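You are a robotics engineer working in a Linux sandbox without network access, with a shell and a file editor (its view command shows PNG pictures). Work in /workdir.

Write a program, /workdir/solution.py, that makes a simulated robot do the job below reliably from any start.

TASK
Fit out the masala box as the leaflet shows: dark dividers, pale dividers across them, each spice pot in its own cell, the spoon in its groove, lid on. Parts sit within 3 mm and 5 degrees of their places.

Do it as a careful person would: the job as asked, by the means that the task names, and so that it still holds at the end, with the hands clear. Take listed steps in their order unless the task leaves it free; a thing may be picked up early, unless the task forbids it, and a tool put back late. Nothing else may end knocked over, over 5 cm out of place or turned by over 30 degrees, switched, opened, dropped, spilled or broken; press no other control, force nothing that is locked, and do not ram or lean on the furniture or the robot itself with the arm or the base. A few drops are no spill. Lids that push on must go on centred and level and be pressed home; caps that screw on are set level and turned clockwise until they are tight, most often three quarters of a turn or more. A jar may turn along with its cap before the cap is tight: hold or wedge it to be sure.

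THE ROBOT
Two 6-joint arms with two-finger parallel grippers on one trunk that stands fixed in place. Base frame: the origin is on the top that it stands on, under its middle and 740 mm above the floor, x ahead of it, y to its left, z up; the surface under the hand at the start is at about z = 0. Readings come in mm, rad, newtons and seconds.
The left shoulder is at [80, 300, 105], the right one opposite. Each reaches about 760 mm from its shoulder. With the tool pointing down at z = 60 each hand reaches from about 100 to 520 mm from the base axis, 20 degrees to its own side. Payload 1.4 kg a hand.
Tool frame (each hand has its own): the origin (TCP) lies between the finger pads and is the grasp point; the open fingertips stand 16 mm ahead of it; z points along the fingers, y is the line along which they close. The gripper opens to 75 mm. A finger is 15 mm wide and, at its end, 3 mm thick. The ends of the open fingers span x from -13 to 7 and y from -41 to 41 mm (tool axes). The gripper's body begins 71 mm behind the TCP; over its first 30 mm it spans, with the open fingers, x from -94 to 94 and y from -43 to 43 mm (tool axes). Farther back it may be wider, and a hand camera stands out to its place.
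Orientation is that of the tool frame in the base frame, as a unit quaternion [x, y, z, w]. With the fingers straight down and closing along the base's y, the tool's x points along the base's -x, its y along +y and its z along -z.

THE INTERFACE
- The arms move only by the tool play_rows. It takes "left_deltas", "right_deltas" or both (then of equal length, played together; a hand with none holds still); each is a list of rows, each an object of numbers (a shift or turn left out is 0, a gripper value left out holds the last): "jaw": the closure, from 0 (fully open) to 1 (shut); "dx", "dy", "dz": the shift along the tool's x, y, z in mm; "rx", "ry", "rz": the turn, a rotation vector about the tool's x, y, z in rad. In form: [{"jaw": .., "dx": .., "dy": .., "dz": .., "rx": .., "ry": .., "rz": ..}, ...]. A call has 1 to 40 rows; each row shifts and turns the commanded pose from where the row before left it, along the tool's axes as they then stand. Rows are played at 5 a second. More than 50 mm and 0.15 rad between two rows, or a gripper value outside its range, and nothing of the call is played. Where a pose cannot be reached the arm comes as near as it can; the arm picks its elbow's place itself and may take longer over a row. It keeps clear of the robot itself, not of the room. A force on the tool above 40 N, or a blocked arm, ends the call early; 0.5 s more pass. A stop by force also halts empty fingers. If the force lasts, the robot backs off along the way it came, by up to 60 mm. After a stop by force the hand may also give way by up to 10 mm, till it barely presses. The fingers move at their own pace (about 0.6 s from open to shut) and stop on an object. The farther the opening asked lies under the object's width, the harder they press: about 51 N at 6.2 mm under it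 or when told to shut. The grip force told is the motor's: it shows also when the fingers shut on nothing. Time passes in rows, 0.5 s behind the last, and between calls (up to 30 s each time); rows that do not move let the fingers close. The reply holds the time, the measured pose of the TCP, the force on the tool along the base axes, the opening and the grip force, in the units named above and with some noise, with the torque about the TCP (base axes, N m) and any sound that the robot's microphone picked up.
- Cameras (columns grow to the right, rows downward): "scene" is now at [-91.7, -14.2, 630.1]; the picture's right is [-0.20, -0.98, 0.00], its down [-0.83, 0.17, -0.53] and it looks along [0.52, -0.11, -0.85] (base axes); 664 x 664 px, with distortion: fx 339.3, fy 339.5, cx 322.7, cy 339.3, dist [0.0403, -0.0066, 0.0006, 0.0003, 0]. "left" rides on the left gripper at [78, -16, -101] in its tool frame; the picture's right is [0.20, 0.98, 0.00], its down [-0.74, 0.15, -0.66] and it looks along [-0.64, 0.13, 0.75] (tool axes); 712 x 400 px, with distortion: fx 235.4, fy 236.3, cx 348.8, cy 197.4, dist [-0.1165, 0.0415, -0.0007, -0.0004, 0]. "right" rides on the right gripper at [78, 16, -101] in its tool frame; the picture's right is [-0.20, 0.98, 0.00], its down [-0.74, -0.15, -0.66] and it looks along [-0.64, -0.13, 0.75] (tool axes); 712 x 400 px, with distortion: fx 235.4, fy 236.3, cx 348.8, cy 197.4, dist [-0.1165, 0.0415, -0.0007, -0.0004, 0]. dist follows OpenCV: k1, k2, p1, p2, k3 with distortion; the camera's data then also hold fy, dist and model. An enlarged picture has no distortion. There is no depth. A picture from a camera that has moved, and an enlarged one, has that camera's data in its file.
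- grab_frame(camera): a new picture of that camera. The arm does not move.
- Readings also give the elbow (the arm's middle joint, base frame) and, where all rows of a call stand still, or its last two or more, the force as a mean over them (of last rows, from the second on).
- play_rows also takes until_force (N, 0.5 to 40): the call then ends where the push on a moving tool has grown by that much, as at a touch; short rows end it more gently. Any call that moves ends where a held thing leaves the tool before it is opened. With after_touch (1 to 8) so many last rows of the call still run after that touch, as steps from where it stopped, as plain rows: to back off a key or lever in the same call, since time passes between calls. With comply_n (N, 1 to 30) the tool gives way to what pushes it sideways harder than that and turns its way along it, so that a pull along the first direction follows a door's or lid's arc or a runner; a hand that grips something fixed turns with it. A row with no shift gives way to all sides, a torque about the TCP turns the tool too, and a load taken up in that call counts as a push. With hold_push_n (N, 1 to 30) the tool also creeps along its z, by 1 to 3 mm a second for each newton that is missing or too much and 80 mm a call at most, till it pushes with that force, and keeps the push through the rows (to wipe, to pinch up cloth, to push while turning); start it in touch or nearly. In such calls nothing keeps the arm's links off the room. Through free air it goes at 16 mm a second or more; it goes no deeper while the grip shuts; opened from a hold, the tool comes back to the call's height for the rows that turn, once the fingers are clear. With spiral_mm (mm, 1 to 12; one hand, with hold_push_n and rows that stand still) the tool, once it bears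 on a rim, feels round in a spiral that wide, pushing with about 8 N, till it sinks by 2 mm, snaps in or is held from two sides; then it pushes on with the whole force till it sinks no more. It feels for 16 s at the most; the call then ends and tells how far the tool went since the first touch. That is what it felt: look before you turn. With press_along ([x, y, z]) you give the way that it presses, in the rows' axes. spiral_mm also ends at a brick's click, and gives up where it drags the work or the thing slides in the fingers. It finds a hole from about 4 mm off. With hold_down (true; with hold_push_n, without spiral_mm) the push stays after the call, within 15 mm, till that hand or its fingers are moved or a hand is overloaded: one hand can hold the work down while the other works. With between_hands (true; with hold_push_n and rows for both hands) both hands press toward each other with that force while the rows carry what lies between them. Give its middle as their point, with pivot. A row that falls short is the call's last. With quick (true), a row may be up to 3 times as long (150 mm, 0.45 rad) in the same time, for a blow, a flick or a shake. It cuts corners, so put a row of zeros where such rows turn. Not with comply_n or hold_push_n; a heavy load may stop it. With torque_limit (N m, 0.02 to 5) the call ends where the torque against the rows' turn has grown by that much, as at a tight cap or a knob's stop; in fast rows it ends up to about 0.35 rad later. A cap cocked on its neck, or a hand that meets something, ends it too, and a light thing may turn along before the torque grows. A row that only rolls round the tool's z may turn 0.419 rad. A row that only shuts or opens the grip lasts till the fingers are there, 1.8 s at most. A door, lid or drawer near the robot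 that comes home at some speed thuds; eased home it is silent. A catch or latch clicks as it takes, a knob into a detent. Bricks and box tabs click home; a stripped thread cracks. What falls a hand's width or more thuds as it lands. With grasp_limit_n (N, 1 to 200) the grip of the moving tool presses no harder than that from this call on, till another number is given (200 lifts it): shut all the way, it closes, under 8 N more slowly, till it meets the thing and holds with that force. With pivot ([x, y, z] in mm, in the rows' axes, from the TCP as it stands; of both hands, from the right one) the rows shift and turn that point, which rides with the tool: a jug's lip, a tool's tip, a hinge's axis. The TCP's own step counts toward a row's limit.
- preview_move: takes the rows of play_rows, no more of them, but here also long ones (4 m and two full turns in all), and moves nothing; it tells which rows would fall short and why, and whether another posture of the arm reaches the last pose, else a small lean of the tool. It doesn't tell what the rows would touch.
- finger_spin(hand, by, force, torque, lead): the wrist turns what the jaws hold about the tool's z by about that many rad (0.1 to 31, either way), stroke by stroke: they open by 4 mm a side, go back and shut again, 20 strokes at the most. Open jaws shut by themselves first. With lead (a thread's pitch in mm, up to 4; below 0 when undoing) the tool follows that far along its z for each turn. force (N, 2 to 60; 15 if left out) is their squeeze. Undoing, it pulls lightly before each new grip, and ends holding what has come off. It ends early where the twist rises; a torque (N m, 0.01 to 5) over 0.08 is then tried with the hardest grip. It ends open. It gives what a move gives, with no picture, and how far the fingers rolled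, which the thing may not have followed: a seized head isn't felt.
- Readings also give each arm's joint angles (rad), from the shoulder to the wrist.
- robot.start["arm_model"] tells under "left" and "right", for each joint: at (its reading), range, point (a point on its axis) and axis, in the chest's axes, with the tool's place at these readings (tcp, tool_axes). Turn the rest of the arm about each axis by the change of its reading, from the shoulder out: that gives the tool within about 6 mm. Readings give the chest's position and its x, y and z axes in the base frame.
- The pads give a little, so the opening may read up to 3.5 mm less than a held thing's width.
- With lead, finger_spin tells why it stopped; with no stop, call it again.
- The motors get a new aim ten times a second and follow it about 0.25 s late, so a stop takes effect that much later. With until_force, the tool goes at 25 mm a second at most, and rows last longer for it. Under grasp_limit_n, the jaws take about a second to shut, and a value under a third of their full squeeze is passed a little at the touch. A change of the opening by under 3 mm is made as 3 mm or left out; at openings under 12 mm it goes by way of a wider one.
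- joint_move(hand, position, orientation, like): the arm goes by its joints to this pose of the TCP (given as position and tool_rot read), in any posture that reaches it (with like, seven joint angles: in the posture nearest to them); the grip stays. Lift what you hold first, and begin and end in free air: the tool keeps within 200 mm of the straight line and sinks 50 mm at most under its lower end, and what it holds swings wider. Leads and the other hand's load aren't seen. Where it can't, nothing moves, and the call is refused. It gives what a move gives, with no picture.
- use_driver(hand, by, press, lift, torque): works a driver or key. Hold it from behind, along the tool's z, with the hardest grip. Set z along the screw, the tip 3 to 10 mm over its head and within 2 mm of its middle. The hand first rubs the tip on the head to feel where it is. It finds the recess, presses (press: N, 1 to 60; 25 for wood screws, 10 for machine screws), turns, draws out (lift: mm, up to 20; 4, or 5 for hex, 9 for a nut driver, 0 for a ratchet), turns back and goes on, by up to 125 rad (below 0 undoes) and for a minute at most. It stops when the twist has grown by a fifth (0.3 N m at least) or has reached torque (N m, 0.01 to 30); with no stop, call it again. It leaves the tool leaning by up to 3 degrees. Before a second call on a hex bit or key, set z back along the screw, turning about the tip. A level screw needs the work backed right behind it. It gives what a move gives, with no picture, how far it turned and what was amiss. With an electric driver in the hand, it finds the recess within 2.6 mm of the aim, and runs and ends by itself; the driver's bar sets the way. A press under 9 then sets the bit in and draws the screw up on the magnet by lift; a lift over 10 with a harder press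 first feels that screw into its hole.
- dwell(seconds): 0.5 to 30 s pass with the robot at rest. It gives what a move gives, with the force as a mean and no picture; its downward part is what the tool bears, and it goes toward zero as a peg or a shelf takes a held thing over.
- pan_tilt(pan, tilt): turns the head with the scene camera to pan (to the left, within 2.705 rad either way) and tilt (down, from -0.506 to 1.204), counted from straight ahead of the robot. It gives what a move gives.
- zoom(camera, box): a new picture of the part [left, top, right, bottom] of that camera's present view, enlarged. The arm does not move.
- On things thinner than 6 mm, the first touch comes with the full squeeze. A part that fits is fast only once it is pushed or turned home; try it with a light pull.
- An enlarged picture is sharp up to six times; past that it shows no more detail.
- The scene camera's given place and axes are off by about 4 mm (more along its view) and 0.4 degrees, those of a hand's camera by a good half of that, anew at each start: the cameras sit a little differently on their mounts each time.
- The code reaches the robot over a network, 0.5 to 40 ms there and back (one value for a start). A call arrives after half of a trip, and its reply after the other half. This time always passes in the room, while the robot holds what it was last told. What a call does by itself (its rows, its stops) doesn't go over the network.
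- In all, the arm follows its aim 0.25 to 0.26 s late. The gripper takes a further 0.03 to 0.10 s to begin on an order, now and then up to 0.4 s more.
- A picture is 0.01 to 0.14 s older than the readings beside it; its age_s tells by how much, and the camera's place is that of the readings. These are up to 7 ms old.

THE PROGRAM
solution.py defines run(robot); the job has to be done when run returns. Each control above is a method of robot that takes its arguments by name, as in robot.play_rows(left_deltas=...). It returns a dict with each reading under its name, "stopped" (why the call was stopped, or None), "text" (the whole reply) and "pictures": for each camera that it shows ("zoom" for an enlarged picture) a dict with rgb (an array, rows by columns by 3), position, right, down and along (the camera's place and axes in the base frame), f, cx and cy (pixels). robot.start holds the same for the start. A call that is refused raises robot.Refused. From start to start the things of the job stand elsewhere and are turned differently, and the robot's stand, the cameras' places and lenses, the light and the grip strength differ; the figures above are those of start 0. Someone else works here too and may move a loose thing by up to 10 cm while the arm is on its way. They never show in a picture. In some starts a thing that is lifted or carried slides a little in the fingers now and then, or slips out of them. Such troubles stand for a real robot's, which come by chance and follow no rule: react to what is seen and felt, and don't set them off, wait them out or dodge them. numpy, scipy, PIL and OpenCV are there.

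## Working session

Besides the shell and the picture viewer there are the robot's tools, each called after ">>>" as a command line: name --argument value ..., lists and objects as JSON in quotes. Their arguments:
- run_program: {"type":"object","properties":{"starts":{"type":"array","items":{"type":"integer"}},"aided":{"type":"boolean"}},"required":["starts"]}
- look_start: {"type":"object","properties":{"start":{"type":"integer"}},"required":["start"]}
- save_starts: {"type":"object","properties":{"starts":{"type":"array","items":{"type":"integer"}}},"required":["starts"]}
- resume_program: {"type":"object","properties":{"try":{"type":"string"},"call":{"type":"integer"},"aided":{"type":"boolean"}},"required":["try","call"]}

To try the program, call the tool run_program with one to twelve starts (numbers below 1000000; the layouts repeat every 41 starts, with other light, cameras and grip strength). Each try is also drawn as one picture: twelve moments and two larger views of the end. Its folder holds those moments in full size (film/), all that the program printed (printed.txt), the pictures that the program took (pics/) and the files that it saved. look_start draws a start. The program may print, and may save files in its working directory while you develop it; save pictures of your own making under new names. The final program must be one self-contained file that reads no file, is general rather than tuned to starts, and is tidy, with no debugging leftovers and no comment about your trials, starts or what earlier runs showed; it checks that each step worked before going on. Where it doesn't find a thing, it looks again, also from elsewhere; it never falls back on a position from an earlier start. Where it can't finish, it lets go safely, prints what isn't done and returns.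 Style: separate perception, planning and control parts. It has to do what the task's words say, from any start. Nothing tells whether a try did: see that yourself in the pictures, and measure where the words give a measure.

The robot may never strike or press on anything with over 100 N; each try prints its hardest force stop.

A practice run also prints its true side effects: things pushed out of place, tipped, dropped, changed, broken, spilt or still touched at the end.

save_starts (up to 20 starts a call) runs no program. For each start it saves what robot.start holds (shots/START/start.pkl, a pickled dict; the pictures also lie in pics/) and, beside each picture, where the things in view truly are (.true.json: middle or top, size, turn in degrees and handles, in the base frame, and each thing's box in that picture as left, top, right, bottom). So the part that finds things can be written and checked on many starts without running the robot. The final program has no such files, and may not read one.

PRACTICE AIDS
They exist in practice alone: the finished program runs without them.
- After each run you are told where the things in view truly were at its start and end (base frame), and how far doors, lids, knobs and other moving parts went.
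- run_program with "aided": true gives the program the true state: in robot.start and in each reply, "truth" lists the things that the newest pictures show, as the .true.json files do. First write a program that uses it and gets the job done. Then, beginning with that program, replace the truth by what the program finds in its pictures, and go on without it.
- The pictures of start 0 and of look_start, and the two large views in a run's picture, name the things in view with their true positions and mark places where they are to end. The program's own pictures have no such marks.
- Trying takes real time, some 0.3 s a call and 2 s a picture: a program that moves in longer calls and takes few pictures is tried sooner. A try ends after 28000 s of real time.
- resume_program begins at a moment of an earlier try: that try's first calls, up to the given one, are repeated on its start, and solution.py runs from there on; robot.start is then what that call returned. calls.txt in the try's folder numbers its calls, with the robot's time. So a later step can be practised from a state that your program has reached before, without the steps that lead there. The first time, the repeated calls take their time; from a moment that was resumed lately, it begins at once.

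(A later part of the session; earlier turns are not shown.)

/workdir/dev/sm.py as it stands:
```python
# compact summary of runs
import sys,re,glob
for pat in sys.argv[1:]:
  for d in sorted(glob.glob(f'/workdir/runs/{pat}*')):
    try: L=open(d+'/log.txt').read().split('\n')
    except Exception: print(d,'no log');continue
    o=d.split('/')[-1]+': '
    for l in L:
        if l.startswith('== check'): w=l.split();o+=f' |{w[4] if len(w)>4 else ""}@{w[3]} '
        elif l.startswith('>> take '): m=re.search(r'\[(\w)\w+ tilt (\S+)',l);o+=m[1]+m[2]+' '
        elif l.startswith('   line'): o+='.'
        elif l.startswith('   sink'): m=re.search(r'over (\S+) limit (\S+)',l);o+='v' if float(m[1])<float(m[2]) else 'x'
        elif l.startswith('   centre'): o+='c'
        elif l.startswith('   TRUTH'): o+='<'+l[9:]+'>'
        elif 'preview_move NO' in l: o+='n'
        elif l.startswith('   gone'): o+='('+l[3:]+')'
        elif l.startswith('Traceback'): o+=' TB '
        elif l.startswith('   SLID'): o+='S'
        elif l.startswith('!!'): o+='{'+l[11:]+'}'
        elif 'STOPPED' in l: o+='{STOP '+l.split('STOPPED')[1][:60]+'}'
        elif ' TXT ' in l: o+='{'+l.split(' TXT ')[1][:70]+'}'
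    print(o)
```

>>> run_program --starts '[49,50,51,52,53,54,55,56]' --aided true

```text
start 49: the program ran to its end; ended at 821 s after 788 calls; force stops 0; side effects: none; picture: runs/024_start49/film.png
truly, at the start (base frame, mm): wooden masala box middle [428.0, -52.0, 17.0], turned -93.0 degrees; dark divider middle [429.0, 161.0, 19.0], turned -2.0 degrees; pale divider middle [427.0, 105.0, 19.0], turned -2.0 degrees; dark divider middle [428.0, 133.0, 19.0], turned -2.0 degrees; pale divider middle [426.0, 77.0, 19.0], turned -2.0 degrees; yellow turmeric pot middle [250.0, -260.0, 21.0], turned 113.0 degrees; red chilli pot middle [526.0, 243.0, 21.0], turned 79.0 degrees; green cardamom pot middle [231.0, -383.0, 21.0], turned -96.0 degrees; black mustard pot middle [269.0, 420.0, 21.0], turned -159.0 degrees; white salt pot middle [408.0, 385.0, 21.0], turned 4.0 degrees; brown cumin pot middle [149.0, -192.0, 21.0], turned -122.0 degrees; orange mace pot middle [417.0, 217.0, 21.0], turned -2.0 degrees; pink rose petal pot middle [125.0, 99.0, 21.0], turned -112.0 degrees; beige sesame pot middle [269.0, 126.0, 21.0], turned 12.0 degrees; little wooden spice spoon middle [247.0, -96.0, 16.0], turned -124.0 degrees; glazed masala box lid middle [405.0, -294.0, 28.0], turned -4.0 degrees
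truly, at the end (base frame, mm): wooden masala box middle [426.0, -51.0, 17.0], turned -93.0 degrees; dark divider middle [470.0, -53.0, 19.0], turned -93.0 degrees; pale divider middle [440.0, -80.0, 19.0], turned -3.0 degrees; dark divider middle [413.0, -50.0, 19.0], turned -93.0 degrees; pale divider middle [443.0, -22.0, 19.0], turned -3.0 degrees; yellow turmeric pot middle [502.0, 4.0, 27.0], turned -159.0 degrees; red chilli pot middle [501.0, -52.0, 27.0], turned 33.0 degrees; green cardamom pot middle [498.0, -112.0, 27.0], turned 52.0 degrees; black mustard pot middle [444.0, 6.0, 27.0], turned 124.0 degrees; white salt pot middle [441.0, -51.0, 27.0], turned -58.0 degrees; brown cumin pot middle [440.0, -110.0, 27.0], turned -94.0 degrees; orange mace pot middle [389.0, 10.0, 27.0], turned 10.0 degrees; pink rose petal pot middle [385.0, -49.0, 27.0], turned -163.0 degrees; beige sesame pot middle [383.0, -108.0, 27.0], turned -5.0 degrees; little wooden spice spoon middle [336.0, -46.0, 24.0], turned -93.0 degrees; glazed masala box lid middle [426.0, -50.0, 52.0], turned 87.0 degrees
The masala box is fitted out.
calls 788 real 1310s

start 50: the program ran to its end; ended at 896 s after 842 calls; force stops 0; side effects: none; picture: runs/024_start50/film.png
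truly, at the start (base frame, mm): wooden masala box middle [388.0, 72.0, 17.0], turned -93.0 degrees; dark divider middle [421.0, 286.0, 19.0], turned -2.0 degrees; pale divider middle [419.0, 230.0, 19.0], turned -2.0 degrees; dark divider middle [420.0, 258.0, 19.0], turned -2.0 degrees; pale divider middle [418.0, 202.0, 19.0], turned -2.0 degrees; yellow turmeric pot middle [149.0, -242.0, 21.0], turned -67.0 degrees; red chilli pot middle [343.0, 517.0, 21.0], turned 73.0 degrees; green cardamom pot middle [142.0, -91.0, 21.0], turned -74.0 degrees; white salt pot middle [229.0, 281.0, 21.0], turned -16.0 degrees; brown cumin pot middle [97.0, 62.0, 21.0], turned 149.0 degrees; orange mace pot middle [394.0, 416.0, 21.0], turned -174.0 degrees; pink rose petal pot middle [403.0, 339.0, 21.0], turned 177.0 degrees; beige sesame pot middle [483.0, 380.0, 21.0], turned -24.0 degrees; little wooden spice spoon middle [190.0, 123.0, 16.0], turned -97.0 degrees; glazed masala box lid middle [385.0, -254.0, 28.0], turned 12.0 degrees; divider rest middle [419.0, 244.0, 8.0], turned -92.0 degrees
truly, at the end (base frame, mm): wooden masala box middle [386.0, 73.0, 17.0], turned -94.0 degrees; dark divider middle [431.0, 71.0, 19.0], turned -94.0 degrees; pale divider middle [404.0, 102.0, 19.0], turned -4.0 degrees; dark divider middle [373.0, 74.0, 19.0], turned -94.0 degrees; pale divider middle [400.0, 44.0, 19.0], turned -4.0 degrees; yellow turmeric pot middle [463.0, 126.0, 27.0], turned 31.0 degrees; red chilli pot middle [459.0, 69.0, 27.0], turned -35.0 degrees; green cardamom pot middle [456.0, 10.0, 27.0], turned 21.0 degrees; black mustard pot middle [406.0, 129.0, 27.0], turned 103.0 degrees; white salt pot middle [402.0, 72.0, 27.0], turned -133.0 degrees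; brown cumin pot middle [399.0, 14.0, 27.0], turned 155.0 degrees; orange mace pot middle [348.0, 134.0, 27.0], turned 151.0 degrees; pink rose petal pot middle [346.0, 77.0, 27.0], turned 38.0 degrees; beige sesame pot middle [341.0, 20.0, 27.0], turned -81.0 degrees; glazed masala box lid middle [387.0, 73.0, 52.0], turned 86.0 degrees
The masala box is fitted out.
calls 842 real 1388s

start 51: the program ran to its end; ended at 869 s after 817 calls; force stops 0; side effects: none; picture: runs/024_start51/film.png
truly, at the start (base frame, mm): wooden masala box middle [397.0, -135.0, 17.0], turned -83.0 degrees; dark divider middle [459.0, 113.0, 19.0], turned -7.0 degrees; pale divider middle [452.0, 58.0, 19.0], turned -7.0 degrees; dark divider middle [455.0, 85.0, 19.0], turned -7.0 degrees; pale divider middle [448.0, 30.0, 19.0], turned -7.0 degrees; yellow turmeric pot middle [173.0, -281.0, 21.0], turned 178.0 degrees; red chilli pot middle [175.0, 22.0, 21.0], turned -152.0 degrees; green cardamom pot middle [174.0, -499.0, 21.0], turned -157.0 degrees; black mustard pot middle [275.0, 47.0, 21.0], turned -64.0 degrees; white salt pot middle [373.0, 217.0, 21.0], turned 176.0 degrees; brown cumin pot middle [196.0, -357.0, 21.0], turned 58.0 degrees; orange mace pot middle [132.0, -90.0, 21.0], turned 180.0 degrees; pink rose petal pot middle [606.0, 159.0, 21.0], turned 97.0 degrees; beige sesame pot middle [106.0, 125.0, 21.0], turned -41.0 degrees; little wooden spice spoon middle [226.0, -109.0, 16.0], turned -96.0 degrees; glazed masala box lid middle [409.0, -452.0, 28.0], turned -15.0 degrees
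truly, at the end (base frame, mm): wooden masala box middle [397.0, -133.0, 17.0], turned -83.0 degrees; dark divider middle [441.0, -128.0, 19.0], turned -83.0 degrees; pale divider middle [417.0, -160.0, 19.0], turned 7.0 degrees; dark divider middle [384.0, -134.0, 19.0], turned -83.0 degrees; pale divider middle [409.0, -102.0, 19.0], turned 7.0 degrees; yellow turmeric pot middle [462.0, -66.0, 27.0], turned -31.0 degrees; red chilli pot middle [472.0, -122.0, 27.0], turned 51.0 degrees; green cardamom pot middle [478.0, -182.0, 27.0], turned -162.0 degrees; black mustard pot middle [406.0, -74.0, 27.0], turned 176.0 degrees; white salt pot middle [414.0, -130.0, 27.0], turned -160.0 degrees; brown cumin pot middle [421.0, -187.0, 27.0], turned 95.0 degrees; orange mace pot middle [349.0, -80.0, 27.0], turned 114.0 degrees; pink rose petal pot middle [355.0, -138.0, 27.0], turned 73.0 degrees; beige sesame pot middle [362.0, -197.0, 27.0], turned -94.0 degrees; little wooden spice spoon middle [307.0, -144.0, 24.0], turned -83.0 degrees; glazed masala box lid middle [396.0, -132.0, 52.0], turned 97.0 degrees
The masala box is fitted out.
calls 817 real 1349s

start 52: the program ran to its end; ended at 1597 s after 1192 calls; force stops 0; side effects: none; picture: runs/024_start52/film.png
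truly, at the start (base frame, mm): wooden masala box middle [374.0, -262.0, 17.0], turned -93.0 degrees; dark divider middle [359.0, -7.0, 19.0], turned -6.0 degrees; pale divider middle [353.0, -63.0, 19.0], turned -6.0 degrees; dark divider middle [356.0, -35.0, 19.0], turned -6.0 degrees; pale divider middle [350.0, -91.0, 19.0], turned -6.0 degrees; red chilli pot middle [138.0, 154.0, 21.0], turned -171.0 degrees; green cardamom pot middle [179.0, -534.0, 21.0], turned -65.0 degrees; black mustard pot middle [183.0, 47.0, 21.0], turned 99.0 degrees; white salt pot middle [136.0, -46.0, 21.0], turned -64.0 degrees; brown cumin pot middle [151.0, -176.0, 21.0], turned 2.0 degrees; orange mace pot middle [327.0, 92.0, 21.0], turned -73.0 degrees; pink rose petal pot middle [600.0, 87.0, 21.0], turned 43.0 degrees; beige sesame pot middle [498.0, 99.0, 21.0], turned -129.0 degrees; little wooden spice spoon middle [217.0, -263.0, 16.0], turned -99.0 degrees; glazed masala box lid middle [423.0, -539.0, 28.0], turned 8.0 degrees; little spoon rest middle [217.0, -263.0, 6.0], turned -99.0 degrees
truly, at the end (base frame, mm): wooden masala box middle [374.0, -263.0, 17.0], turned -93.0 degrees; dark divider middle [419.0, -265.0, 19.0], turned 87.0 degrees; pale divider middle [389.0, -293.0, 19.0], turned -3.0 degrees; dark divider middle [361.0, -262.0, 19.0], turned 87.0 degrees; pale divider middle [391.0, -235.0, 19.0], turned -3.0 degrees; yellow turmeric pot middle [450.0, -208.0, 27.0], turned -67.0 degrees; red chilli pot middle [392.0, -262.0, 37.0], turned 168.0 degrees; green cardamom pot middle [445.0, -325.0, 27.0], turned 48.0 degrees; black mustard pot middle [393.0, -205.0, 27.0], turned -7.0 degrees; white salt pot middle [136.0, -46.0, 21.0],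 turned -64.0 degrees; brown cumin pot middle [388.0, -321.0, 27.0], turned 36.0 degrees; orange mace pot middle [334.0, -203.0, 27.0], turned -106.0 degrees; pink rose petal pot middle [332.0, -262.0, 27.0], turned 46.0 degrees; beige sesame pot middle [329.0, -319.0, 27.0], turned -132.0 degrees; little wooden spice spoon middle [212.0, -382.0, 4.0], turned 61.0 degrees; glazed masala box lid middle [424.0, -539.0, 28.0], turned 8.0 degrees
Stopped: not all parts could be brought to their places.
Not in place: lid, spoon, red pot, white pot.
calls 1192 real 3936s

start 53: the program ran to its end; ended at 1072 s after 1015 calls; force stops 0; side effects: none; picture: runs/024_start53/film.png
truly, at the start (base frame, mm): wooden masala box middle [383.0, 56.0, 17.0], turned -131.0 degrees; dark divider middle [556.0, 226.0, 19.0], turned -53.0 degrees; pale divider middle [511.0, 192.0, 19.0], turned -53.0 degrees; dark divider middle [533.0, 209.0, 19.0], turned -53.0 degrees; pale divider middle [488.0, 175.0, 19.0], turned -53.0 degrees; yellow turmeric pot middle [121.0, 179.0, 21.0], turned -74.0 degrees; red chilli pot middle [764.0, 219.0, 21.0], turned -45.0 degrees; green cardamom pot middle [87.0, 71.0, 21.0], turned 146.0 degrees; black mustard pot middle [225.0, 262.0, 21.0], turned -110.0 degrees; white salt pot middle [726.0, 430.0, 21.0], turned 90.0 degrees; brown cumin pot middle [36.0, 145.0, 21.0], turned 71.0 degrees; orange mace pot middle [352.0, 356.0, 21.0], turned -88.0 degrees; pink rose petal pot middle [489.0, 382.0, 21.0], turned -137.0 degrees; beige sesame pot middle [560.0, 316.0, 21.0], turned 170.0 degrees; little wooden spice spoon middle [249.0, 143.0, 16.0], turned -137.0 degrees; glazed masala box lid middle [190.0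, -127.0, 28.0], turned -50.0 degrees
truly, at the end (base frame, mm): wooden masala box middle [385.0, 57.0, 17.0], turned -131.0 degrees; dark divider middle [419.0, 27.0, 19.0], turned 49.0 degrees; pale divider middle [378.0, 24.0, 19.0], turned -41.0 degrees; dark divider middle [374.0, 65.0, 19.0], turned 49.0 degrees; pale divider middle [416.0, 68.0, 19.0], turned -41.0 degrees; yellow turmeric pot middle [478.0, 51.0, 27.0], turned -160.0 degrees; red chilli pot middle [440.0, 7.0, 27.0], turned -18.0 degrees; green cardamom pot middle [402.0, -37.0, 27.0], turned 105.0 degrees; black mustard pot middle [434.0, 90.0, 27.0], turned -167.0 degrees; white salt pot middle [397.0, 45.0, 27.0], turned 6.0 degrees; brown cumin pot middle [359.0, 3.0, 27.0], turned 98.0 degrees; orange mace pot middle [391.0, 127.0, 27.0], turned -145.0 degrees; pink rose petal pot middle [353.0, 84.0, 27.0], turned 123.0 degrees; beige sesame pot middle [315.0, 39.0, 27.0], turned 173.0 degrees; little wooden spice spoon middle [246.0, 144.0, 16.0], turned -125.0 degrees; glazed masala box lid middle [190.0, -127.0, 28.0], turned -50.0 degrees
Stopped: not all parts could be brought to their places.
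Not in place: lid, spoon.
calls 1015 real 1703s

start 54: the program ran to its end; ended at 742 s after 737 calls; force stops 0; side effects: none; picture: runs/024_start54/film.png
truly, at the start (base frame, mm): wooden masala box middle [393.0, -168.0, 17.0], turned -91.0 degrees; dark divider middle [436.0, 96.0, 19.0], turned 3.0 degrees; pale divider middle [439.0, 40.0, 19.0], turned 3.0 degrees; dark divider middle [437.0, 68.0, 19.0], turned 3.0 degrees; pale divider middle [440.0, 12.0, 19.0], turned 3.0 degrees; yellow turmeric pot middle [214.0, -346.0, 21.0], turned -170.0 degrees; red chilli pot middle [222.0, -16.0, 21.0], turned -3.0 degrees; green cardamom pot middle [141.0, -439.0, 21.0], turned -143.0 degrees; black mustard pot middle [112.0, -164.0, 21.0], turned 8.0 degrees; white salt pot middle [153.0, 192.0, 21.0], turned 58.0 degrees; brown cumin pot middle [238.0, -463.0, 21.0], turned 52.0 degrees; orange mace pot middle [510.0, 232.0, 21.0], turned -179.0 degrees; pink rose petal pot middle [85.0, 70.0, 21.0], turned -85.0 degrees; beige sesame pot middle [218.0, 95.0, 21.0], turned -7.0 degrees; little wooden spice spoon middle [227.0, -187.0, 16.0], turned -92.0 degrees; glazed masala box lid middle [410.0, -447.0, 28.0], turned 0.0 degrees
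truly, at the end (base frame, mm): wooden masala box middle [393.0, -168.0, 17.0], turned -92.0 degrees; dark divider middle [438.0, -170.0, 19.0], turned 88.0 degrees; pale divider middle [409.0, -198.0, 19.0], turned -2.0 degrees; dark divider middle [380.0, -167.0, 19.0], turned 88.0 degrees; pale divider middle [410.0, -139.0, 19.0], turned -2.0 degrees; yellow turmeric pot middle [471.0, -111.0, 27.0], turned 159.0 degrees; red chilli pot middle [468.0, -169.0, 27.0], turned -4.0 degrees; green cardamom pot middle [466.0, -227.0, 27.0], turned 52.0 degrees; black mustard pot middle [411.0, -110.0, 27.0], turned 15.0 degrees; white salt pot middle [409.0, -169.0, 27.0], turned 8.0 degrees; brown cumin pot middle [408.0, -227.0, 27.0], turned 140.0 degrees; orange mace pot middle [353.0, -109.0, 27.0], turned 145.0 degrees; pink rose petal pot middle [350.0, -169.0, 27.0], turned -84.0 degrees; beige sesame pot middle [349.0, -225.0, 27.0], turned -24.0 degrees; little wooden spice spoon middle [302.0, -166.0, 24.0], turned -92.0 degrees; glazed masala box lid middle [394.0, -168.0, 52.0], turned 88.0 degrees
The masala box is fitted out.
calls 737 real 1141s

start 55: the program ran to its end; ended at 100 s after 106 calls; force stops 0; side effects: none; picture: runs/024_start55/film.png
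truly, at the start (base frame, mm): wooden masala box middle [420.0, -82.0, 17.0], turned -84.0 degrees; dark divider middle [346.0, 192.0, 19.0], turned -13.0 degrees; pale divider middle [333.0, 137.0, 19.0], turned -13.0 degrees; dark divider middle [340.0, 164.0, 19.0], turned -13.0 degrees; pale divider middle [327.0, 110.0, 19.0], turned -13.0 degrees; yellow turmeric pot middle [133.0, -493.0, 21.0], turned 168.0 degrees; red chilli pot middle [248.0, 46.0, 21.0], turned -178.0 degrees; green cardamom pot middle [262.0, -256.0, 21.0], turned -79.0 degrees; black mustard pot middle [499.0, 174.0, 21.0], turned -67.0 degrees; white salt pot middle [418.0, 283.0, 21.0], turned -174.0 degrees; brown cumin pot middle [500.0, -257.0, 21.0], turned 41.0 degrees; orange mace pot middle [119.0, -67.0, 21.0], turned 1.0 degrees; pink rose petal pot middle [310.0, 351.0, 21.0], turned -23.0 degrees; beige sesame pot middle [124.0, 176.0, 21.0], turned 169.0 degrees; little wooden spice spoon middle [244.0, -131.0, 16.0], turned -116.0 degrees; glazed masala box lid middle [497.0, -482.0, 28.0], turned -111.0 degrees
truly, at the end (base frame, mm): wooden masala box middle [420.0, -82.0, 17.0], turned -84.0 degrees; dark divider middle [465.0, -77.0, 19.0], turned -84.0 degrees; pale divider middle [333.0, 138.0, 19.0], turned -13.0 degrees; dark divider middle [340.0, 165.0, 19.0], turned -13.0 degrees; pale divider middle [327.0, 111.0, 19.0], turned -13.0 degrees; yellow turmeric pot middle [133.0, -493.0, 21.0], turned 168.0 degrees; red chilli pot middle [248.0, 46.0, 21.0], turned -178.0 degrees; green cardamom pot middle [262.0, -256.0, 21.0], turned -79.0 degrees; black mustard pot middle [499.0, 174.0, 21.0], turned -67.0 degrees; white salt pot middle [418.0,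 283.0, 21.0], turned -174.0 degrees; brown cumin pot middle [500.0, -257.0, 21.0], turned 41.0 degrees; orange mace pot middle [119.0, -67.0, 21.0], turned 1.0 degrees; pink rose petal pot middle [310.0, 351.0, 21.0], turned -23.0 degrees; beige sesame pot middle [124.0, 176.0, 21.0], turned 169.0 degrees; little wooden spice spoon middle [244.0, -131.0, 16.0], turned -116.0 degrees; glazed masala box lid middle [497.0, -482.0, 28.0], turned -111.0 degrees
Stopped: not all parts could be brought to their places.
The hands could not be cleared.
Not in place: lid, spoon, dark divider, pale divider, pale divider, yellow pot, red pot, green pot, black pot, white pot, brown pot, orange pot, pink pot, beige pot.
calls 106 real 203s

start 56: the program ran to its end; ended at 487 s after 1105 calls; force stops 0; side effects: none; picture: runs/024_start56/film.png
truly, at the start (base frame, mm): wooden masala box middle [393.0, 218.0, 17.0], turned -177.0 degrees; dark divider middle [401.0, 493.0, 19.0], turned 6.0 degrees; pale divider middle [407.0, 437.0, 19.0], turned 6.0 degrees; dark divider middle [404.0, 465.0, 19.0], turned 6.0 degrees; pale divider middle [410.0, 409.0, 19.0], turned 6.0 degrees; yellow turmeric pot middle [181.0, 75.0, 21.0], turned 22.0 degrees; red chilli pot middle [312.0, 616.0, 21.0], turned 102.0 degrees; green cardamom pot middle [235.0, -142.0, 21.0], turned -73.0 degrees; black mustard pot middle [65.0, 474.0, 21.0], turned 167.0 degrees; white salt pot middle [210.0, 695.0, 21.0], turned -83.0 degrees; brown cumin pot middle [242.0, -31.0, 21.0], turned 7.0 degrees; orange mace pot middle [398.0, 608.0, 21.0], turned 152.0 degrees; pink rose petal pot middle [216.0, 402.0, 21.0], turned 100.0 degrees; beige sesame pot middle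 [482.0, 674.0, 21.0], turned -5.0 degrees; little wooden spice spoon middle [250.0, 208.0, 16.0], turned -77.0 degrees; glazed masala box lid middle [439.0, -105.0, 28.0], turned -173.0 degrees
truly, at the end (base frame, mm): wooden masala box middle [393.0, 217.0, 17.0], turned -177.0 degrees; dark divider middle [395.0, 171.0, 19.0], turned 3.0 degrees; pale divider middle [365.0, 199.0, 19.0], turned -87.0 degrees; dark divider middle [393.0, 229.0, 19.0], turned 3.0 degrees; pale divider middle [423.0, 202.0, 19.0], turned -87.0 degrees; yellow turmeric pot middle [456.0, 146.0, 27.0], turned 56.0 degrees; red chilli pot middle [398.0, 142.0, 27.0], turned 52.0 degrees; green cardamom pot middle [338.0, 139.0, 27.0], turned -24.0 degrees; black mustard pot middle [121.0, 499.0, 21.0], turned 159.0 degrees; brown cumin pot middle [242.0, -31.0, 21.0], turned 7.0 degrees; orange mace pot middle [398.0, 608.0, 21.0], turned 152.0 degrees; pink rose petal pot middle [216.0, 402.0, 21.0], turned 100.0 degrees; beige sesame pot middle [482.0, 674.0, 21.0], turned -5.0 degrees; little wooden spice spoon middle [250.0, 208.0, 16.0], turned -77.0 degrees; glazed masala box lid middle [439.0, -105.0, 28.0], turned -173.0 degrees; divider rest middle [405.0, 452.0, 8.0], turned -84.0 degrees
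Stopped: not all parts could be brought to their places.
The hands could not be cleared.
Not in place: lid, spoon, black pot, white pot, brown pot, orange pot, pink pot, beige pot.
calls 1105 real 881s
```

```bash
cd /workdir; ls runs | tail -12; wc -l dev/s/*.py; cat dev/sm2.sh
```

```text
023_start77
023_start78
023_start79
023_start80
024_start49
024_start50
024_start51
024_start52
024_start53
024_start54
024_start55
024_start56
   206 dev/s/10_geometry.py
    74 dev/s/20_kit.py
    51 dev/s/25_estimate.py
   156 dev/s/30_arms.py
   102 dev/s/35_world.py
   232 dev/s/40_fitting.py
   178 dev/s/45_search.py
   368 dev/s/50_eyes.py
   384 dev/s/60_planning.py
   139 dev/s/70_control.py
   383 dev/s/80_job.py
  2273 total
python3 sm.py "$@" | sed 's/ |[a-z]*@[0-9]* [lr][-0-9]* \.*S*v*x*vvc*S*\b//g; s/{DROP \([a-z]*\).*\? now (\[[-0-9., ]*\], [0-9]*)}XX/{DROP \1}/g; s/{dropped}//g; s/\.0\b//g; s/ yaw [-0-9>]*//g; s/{stops so far[^}]*}//g; s/ held at \[[^]]*\]//g; s/ |dark@[0-9]* [lr][0-9]* [.xvS]*//g; s/ |pale@[0-9]* [lr][0-9]* [.xvS]*//g; s/{heard: thud}//g; s/{STOP  stopped in row [0-9]* ([a-z]* hand): the held[^}]*}/{SLIP}/g'
```

```bash
cd /workdir/dev; sh sm2.sh 024_start55 | cut -c1-1500; echo; tail -30 ../runs/024_start55/log.txt | cut -c1-300; cat ../runs/024_start55/printed.txt | tail
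```

```text
024_start55: {the left arm cannot reach that far}{left hand out of reach, approached as far as the arm can: row 5 (row 5}{the left arm has no clear way}{left hand out of reach, approached as far as the arm can: row 1 (row 1}{the left arm has no clear way}{left hand out of reach, approached as far as the arm can: row 1 (row 1}{the left arm has no clear way}{left hand out of reach, approached as far as the arm can: row 1 (row 1}{the left arm has no clear way}{left hand out of reach, approached as far as the arm can: row 1 (row 1}{the left arm has no clear way}{left hand out of reach, approached as far as the arm can: row 1 (row 1}{the left arm has no clear way}{left hand out of reach, approached as far as the arm can: row 1 (row 1} |dark@104 {the left arm has no clear way}{the left arm has no clear way}{the left arm has no clear way}{the left arm has no clear way}{the left arm has no clear way}{the left arm has no clear way}{the left arm has no clear way}{the left arm has no clear way} |dark@106 {the left arm has no clear way}{the left arm has no clear way}{the left arm has no clear way}{the left arm has no clear way}{the left arm has no clear way}{the left arm has no clear way}{the left arm has no clear way}{the left arm has no clear way} |dark@106 {the left arm has no clear way}{the left arm has no clear way}{the left arm has no clear way}{the left arm has no clear way}{the left arm has no clear way}{the left arm has no clear way}{the left arm has no clear way}{the left arm h

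>> back_off 
!! TROUBLE not all parts could be brought to their places
>> back_off 
>> clear_hands 
>> park 
!! TROUBLE the left arm has no clear way
>> back_off 
>> park 
!! TROUBLE the left arm has no clear way
>> back_off 
>> park 
!! TROUBLE the left arm has no clear way
>> back_off 
>> undone 
END wooden masala box [420.0, -82.0, 17.0] -84.0 0
END dark divider [465.0, -77.0, 19.0] -84.0 0
END pale divider [333.0, 138.0, 19.0] -13.0 0
END dark divider [340.0, 165.0, 19.0] -13.0 0
END pale divider [327.0, 111.0, 19.0] -13.0 0
END yellow turmeric pot [133.0, -493.0, 21.0] 168.0 0
END red chilli pot [248.0, 46.0, 21.0] -178.0 0
END green cardamom pot [262.0, -256.0, 21.0] -79.0 0
END black mustard pot [499.0, 174.0, 21.0] -67.0 0
END white salt pot [418.0, 283.0, 21.0] -174.0 0
END brown cumin pot [500.0, -257.0, 21.0] 41.0 0
END orange mace pot [119.0, -67.0, 21.0] 1.0 0
END pink rose petal pot [310.0, 351.0, 21.0] -23.0 0
END beige sesame pot [124.0, 176.0, 21.0] 169.0 0
END little wooden spice spoon [244.0, -131.0, 16.0] -116.0 0
END glazed masala box lid [497.0, -482.0, 28.0] -111.0 0
Stopped: not all parts could be brought to their places.
The hands could not be cleared.
Not in place: lid, spoon, dark divider, pale divider, pale divider, yellow pot, red pot, green pot, black pot, white pot, brown pot, orange pot, pink pot, beige pot.
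calls 106 real 203s
```

```bash
cd /workdir/dev; cat s/30_arms.py s/70_control.py
```

```text
# ======================================================================================
# The arms: kinematics, bulk, and the model of what their readings leave out
# ======================================================================================

BASES = {"left": np.array([60.0, 300.0, 0.0]), "right": np.array([60.0, -300.0, 0.0])}
SHOULDER, UPPER_ARM, FOREARM, WRIST = np.array([20.0, 0, 105]), 264.0, np.array([245.0, 0, 60]), 74.0
WRIST_IN_TOOL = np.array([-44.0, 0, -166.3])
TOOL_AXES = np.array([[0, 0, 1.0], [0, 1, 0], [-1, 0, 0]])
JOINT_LOW = np.array([-2.5, -1.45, 0.42, -1.53, -1.53, -2.05])
JOINT_HIGH = np.array([2.5, 2.0, 3.0, 1.53, 1.53, 2.05])
FULL_OPENING, FINGERTIP = 75.0, 16.0


def pointing(heading, tilt=0.0):
    """The tool's axes with the fingers down, then tilted out towards the heading."""
    return rz(heading) @ ry(np.pi - tilt)


def joints_for(hand, tool):
    """The joint angles that put the tool at this pose, or None."""
    centre = apply(tool, WRIST_IN_TOOL) - BASES[hand]
    swing = np.arctan2(centre[1], centre[0])
    M = rz(-swing) @ tool[:3, :3] @ TOOL_AXES.T
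    pitch = np.arctan2(-M[2, 0], M[0, 0])
    out = np.hypot(*centre[:2]) - WRIST * np.cos(pitch) - SHOULDER[0]
    up = centre[2] + WRIST * np.sin(pitch) - SHOULDER[2]
    forearm = np.linalg.norm(FOREARM)
    cosine = (out ** 2 + up ** 2 - UPPER_ARM ** 2 - forearm ** 2) / (2 * UPPER_ARM * forearm)
    if abs(cosine) > 1:
        return None
    bend = np.arccos(cosine)
    shoulder = np.arctan2(out, up) - np.arctan2(forearm * np.sin(bend), UPPER_ARM + forearm * cosine)
    elbow = bend + np.arctan2(FOREARM[2], FOREARM[0])
    return np.array([swing, shoulder, elbow, pitch - shoulder - elbow + np.pi / 2,
                     np.arcsin(np.clip(M[1, 0], -1, 1)), np.arctan2(-M[1, 2], M[1, 1])])


def joint_room(q):
    """How far the joints are from their limits."""
    return -1.0 if q is None else min((q - JOINT_LOW).min(), (JOINT_HIGH - q).min())


def links(hand, q):
    """The places of shoulder, elbow and wrist, and the tool's pose."""
    R = rz(q[0])
    shoulder = BASES[hand] + R @ SHOULDER
    R = R @ ry(q[1])
    elbow = shoulder + R[:, 2] * UPPER_ARM
    R = R @ ry(q[2] - np.pi / 2)
    wrist = elbow + R @ FOREARM
    R = R @ ry(q[3])
    centre = wrist + R[:, 0] * WRIST
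    R = R @ rz(q[4]) @ rx(q[5]) @ TOOL_AXES
    return shoulder, elbow, wrist, pose(R, centre - R @ WRIST_IN_TOOL)


def tool_at(hand, q):
    return links(hand, q)[3]


def finger_points(opening):
    """Points on both fingers' surfaces, in the tool's frame."""
    points = []
    for z, back, thick in ((16, -5, 3), (9, -10, 4.5), (1, -16, 6), (-11, -26, 9), (-24, -38, 14),
                           (-40, -52, 19), (-55, -65, 25)):
        for x, y in ((8, 0), (8, thick), (back / 2, 0.8 * thick), (back, 0), (back, 0.5 * thick)):
            points += [(x, side * (opening / 2 + y), z) for side in (-1, 1)]
    return np.array(points, float)


def body_balls(hand):
    """Balls (x, y, z, radius) that cover the gripper's body and camera, in the tool's frame."""
    side = -1 if hand == "left" else 1
    body = np.c_[grid((-78, -37, 4), (-30, 0, 30), (-82, -108)), np.full(18, 19.0)]
    cube = grid(*[(-7.5, 7.5)] * 3) @ (rz(0.2 * side) @ ry(-41 * DEG)).T + (82, 17 * side, -105)
    return np.vstack([body, np.c_[cube, np.full(8, 9.0)],
                      [(50, 10 * side, -120, 18), (20, 0, -128, 18), (-44, 0, -130, 42), (*WRIST_IN_TOOL, 46)]])


def arm_balls(hand, q):
    """Balls that cover the links, from the upper arm to the wrist."""
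    shoulder, elbow, wrist, _ = links(hand, q)
    knee = elbow + rz(q[0]) @ ry(q[1] + q[2] - np.pi / 2) @ (60, 0, 60)
    upper = [(*(shoulder + (elbow - shoulder) * t), r) for t, r in ((0.3, 40), (0.55, 42), (0.8, 55), (1, 58))]
    lower = [(*(knee + (wrist - knee) * t), r) for t, r in ((0, 52), (0.33, 42), (0.66, 42), (1, 48))]
    return np.array(upper + lower)


class ArmModel:
    """What one arm's readings leave out.

    The unknowns are an offset of each joint, the give of shoulder, elbow and wrist under the
    arm's weight, and a shift of its base.
    """

    def __init__(self, hand, estimate):
        self.hand, self.estimate = hand, estimate
        self.unknowns = estimate.add(np.r_[np.array([1.2, 1.5, 1.5, 2.5, 2.5, 2.5, 0.7, 0.7, 0.4]) * DEG, 3, 3, 2])

    def _offsets(self, q):
        values = self.estimate.values[self.unknowns]
        shoulder, elbow, wrist, tool = links(self.hand, q)
        weight, outward = apply(tool, (-30, 0, -110)), rz(q[0])[:, 0]
        levers = np.array([(weight - joint) @ outward for joint in (shoulder, elbow, wrist)]) / (300, 300, 100)
        return values[:6] + np.r_[0, values[6:9] * levers, 0, 0]

    def _base(self):
        return shift(*self.estimate.values[self.unknowns[9:]])

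    def true(self, q):
        """Where the tool truly is when the joints read q."""
        return self._base() @ tool_at(self.hand, q + self._offsets(q))

    def joints(self, tool):
        """What the joints read when the tool truly is at this pose, or None."""
        q = joints_for(self.hand, inv(self._base()) @ tool)
        return q if q is None else q - self._offsets(q - self._offsets(q))


class Arm:
    """One arm as it was last read, what it was last told, and its camera."""

    def __init__(self, hand, start, estimate):
        self.hand, self.model = hand, ArmModel(hand, estimate)
        self.read(start)
        self.camera = HandCamera(start["pictures"][hand], self)
        self.aim, self.aim_sure = self.reading, False
        self.park = np.r_[self.q[0], -30 * DEG, 74 * DEG, 46 * DEG, 0, 0]
        self.calibrated = False

    def read(self, reply):
        self.reading = pose(Rotation.from_quat(reply[f"{self.hand}_tool_rot"]).as_matrix(),
                            reply[f"{self.hand}_position"])
        angles, side = reply[f"{self.hand}_joint angles"], -1 if self.hand == "left" else 1
        self.q = np.array([side * angles[0], angles[1], angles[3], angles[4],
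                           -side * (angles[5] - np.pi / 2), side * angles[6]])
        self.opening = reply[f"{self.hand}_opening"]
        self.force = np.array(reply[f"{self.hand}_ft_force"], float)

    @property
    def pose(self):
        """Where the tool truly is, as far as that is known."""
        return self.model.true(self.q) @ inv(tool_at(self.hand, self.q)) @ self.reading

    @property
    def parked(self):
        return np.abs(self.q - self.park).max() < 0.1

    def reading_at(self, tool):
        """What the tool's pose reads when it truly is at this pose."""
        q = self.model.joints(tool)
        if q is None:
            raise Trouble(f"the {self.hand} arm cannot reach that far")
        return tool_at(self.hand, q)


# ======================================================================================
# Control
# ======================================================================================

MOST_ROWS = 40


def straight(start, end, step=30.0, turn=0.12):
    """Poses along a straight line, the last of them at its end."""
    way = change(start, end)
    count = int(max(np.linalg.norm(way[:3]) / step, np.linalg.norm(way[3:]) / turn)) + 1
    return [between(start, end, (i + 1) / count) for i in range(count)]


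def offset_like(T, actual, wanted):
    """T, shifted and turned about its own origin as it takes to get from actual to wanted."""
    return pose(wanted[:3, :3] @ actual[:3, :3].T @ T[:3, :3], T[:3, 3] + wanted[:3, 3] - actual[:3, 3])


def rows_along(aims):
    """The rows that lead from the first of these poses through the others."""
    return [dict(zip(("dx", "dy", "dz", "rx", "ry", "rz"), change(A, B).tolist())) for A, B in zip(aims, aims[1:])]


class Hands:
    """Moves the arms. Tool poses are true ones, as far as the arms' models know them."""

    def __init__(self, robot, arms, planner):
        self.robot, self.arms, self.planner = robot, arms, planner

    def _take(self, reply):
        for arm in self.arms.values():
            arm.read(reply)
        return reply

    def play(self, arm, aims, jaw=None):
        """Leads the commanded pose through these aims. Returns whether the arm could reach them all."""
        for first in range(0, len(aims), MOST_ROWS):
            rows = rows_along([arm.aim, *aims[first:first + MOST_ROWS]])
            if jaw is not None:
                rows[0]["jaw"] = float(jaw)
            try:
                reply = self._take(self.robot.play_rows(**{f"{arm.hand}_deltas": rows}))
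            except self.robot.Refused as refusal:
                raise Trouble(str(refusal)) from None
            arm.aim = aims[first + len(rows) - 1]
            if reply["stopped"] or "out of reach" in reply["text"]:
                arm.aim, arm.aim_sure = arm.reading, False
                if reply["stopped"]:
                    raise Trouble(reply["stopped"])
                return False
        return True

    def _would_follow(self, arm, aims):
        """Asks the robot whether it can follow these aims."""
        picked = [aims[i] for i in np.linspace(len(aims) - 1, 0, min(len(aims), MOST_ROWS)).astype(int)[::-1]]
        try:
            reply = self.robot.preview_move(**{f"{arm.hand}_deltas": rows_along([arm.aim, *picked])})
        except self.robot.Refused:
            return False
        return "fall short" not in reply["text"]

    def _anchor(self, arm):
        """Makes the commanded pose a known one again; the hand must be in free air."""
        if not arm.aim_sure:
            aim = arm.reading
            try:
                self._take(self.robot.joint_move(hand=arm.hand, position=aim[:3, 3].tolist(),
                                                 orientation=Rotation.from_matrix(aim[:3, :3]).as_quat().tolist()))
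                arm.aim, arm.aim_sure = aim, True
            except self.robot.Refused:
                arm.aim = aim

    def _way(self, arm, end, onward=()):
        """Aims along a clear way to these joint angles, or None. The robot has to accept them and the onward ones."""
        for other in self.arms.values():
            if other is not arm and not other.parked and end is not arm.park:
                self.travel(other, other.park)
        self._anchor(arm)
        for route in itertools.islice(self.planner.routes(arm, end), 5):
            aims = [arm.aim]
            for q in route:
                aims += straight(aims[-1], tool_at(arm.hand, q), 45, 0.14)
            if self._would_follow(arm, [*aims[1:], *onward]):
                return aims[1:]
        return None

    def can_reach(self, arm, end):
        return self._way(arm, end) is not None

    def can_work(self, arm, tool, hover):
        """Whether the arm can get over this tool pose, down to it, and a little to each side of it."""
        stances = [arm.model.joints(T) for T in (over(tool, hover), *(shift(*p) @ tool for p in circle(6, -1, 4)))]
        if any(q is None for q in stances):
            return False
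        return self._way(arm, stances[0], [tool_at(arm.hand, q) for q in stances[1:]]) is not None

    def travel(self, arm, end, opening=None):
        """Takes the arm along a clear way to these joint angles."""
        aims = self._way(arm, end)
        if aims is None:
            raise Trouble(f"the {arm.hand} arm has no clear way")
        if not self.play(arm, aims, None if opening is None else 1 - opening / FULL_OPENING):
            raise Trouble(f"the {arm.hand} arm fell short")

    def travel_to(self, arm, tool, opening=None):
        end = arm.model.joints(tool)
        if joint_room(end) < 0:
            raise Trouble(f"the {arm.hand} arm cannot get there")
        self.travel(arm, end, opening)

    def aim_for(self, arm, tool):
        """The command that brings the tool to this pose, if it trails its command as it does now."""
        return offset_like(arm.aim, arm.reading, arm.reading_at(tool))

    def go(self, arm, tool, step=20.0):
        """Moves in a straight line. Returns whether the arm could reach all of it."""
        aims = straight(arm.aim, self.aim_for(arm, tool), step)
        return self.play(arm, aims + aims[-1:])

    def settle(self, arm, tool, level=1.0, height=2.0, turn=0.5, tries=4):
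        """Corrects until the readings put the tool this near to the pose, in mm and degrees."""
        for _ in range(tries):
            off = arm.pose[:3, 3] - tool[:3, 3]
            if np.hypot(*off[:2]) < level and abs(off[2]) < height and np.linalg.norm(change(arm.pose, tool)[3:]) < turn * DEG:
                return
            if not self.go(arm, tool):
                raise Trouble(f"the {arm.hand} arm fell short")

    def wiggle(self, arm, aim, place, radius, turn):
        """Circles what the hand holds at this place in it, twisting it to and fro, and comes back."""
        middle = aim @ place
        path = [flat(radius * np.cos(a), radius * np.sin(a), turn * np.sin(0.6 * a)) for a in np.arange(1, 13) * np.pi / 3]
        self.play(arm, [middle @ step @ inv(place) for step in path] + [aim])

    def jaws(self, arm, opening):
        self.play(arm, [arm.aim], 1 - opening / FULL_OPENING)
```

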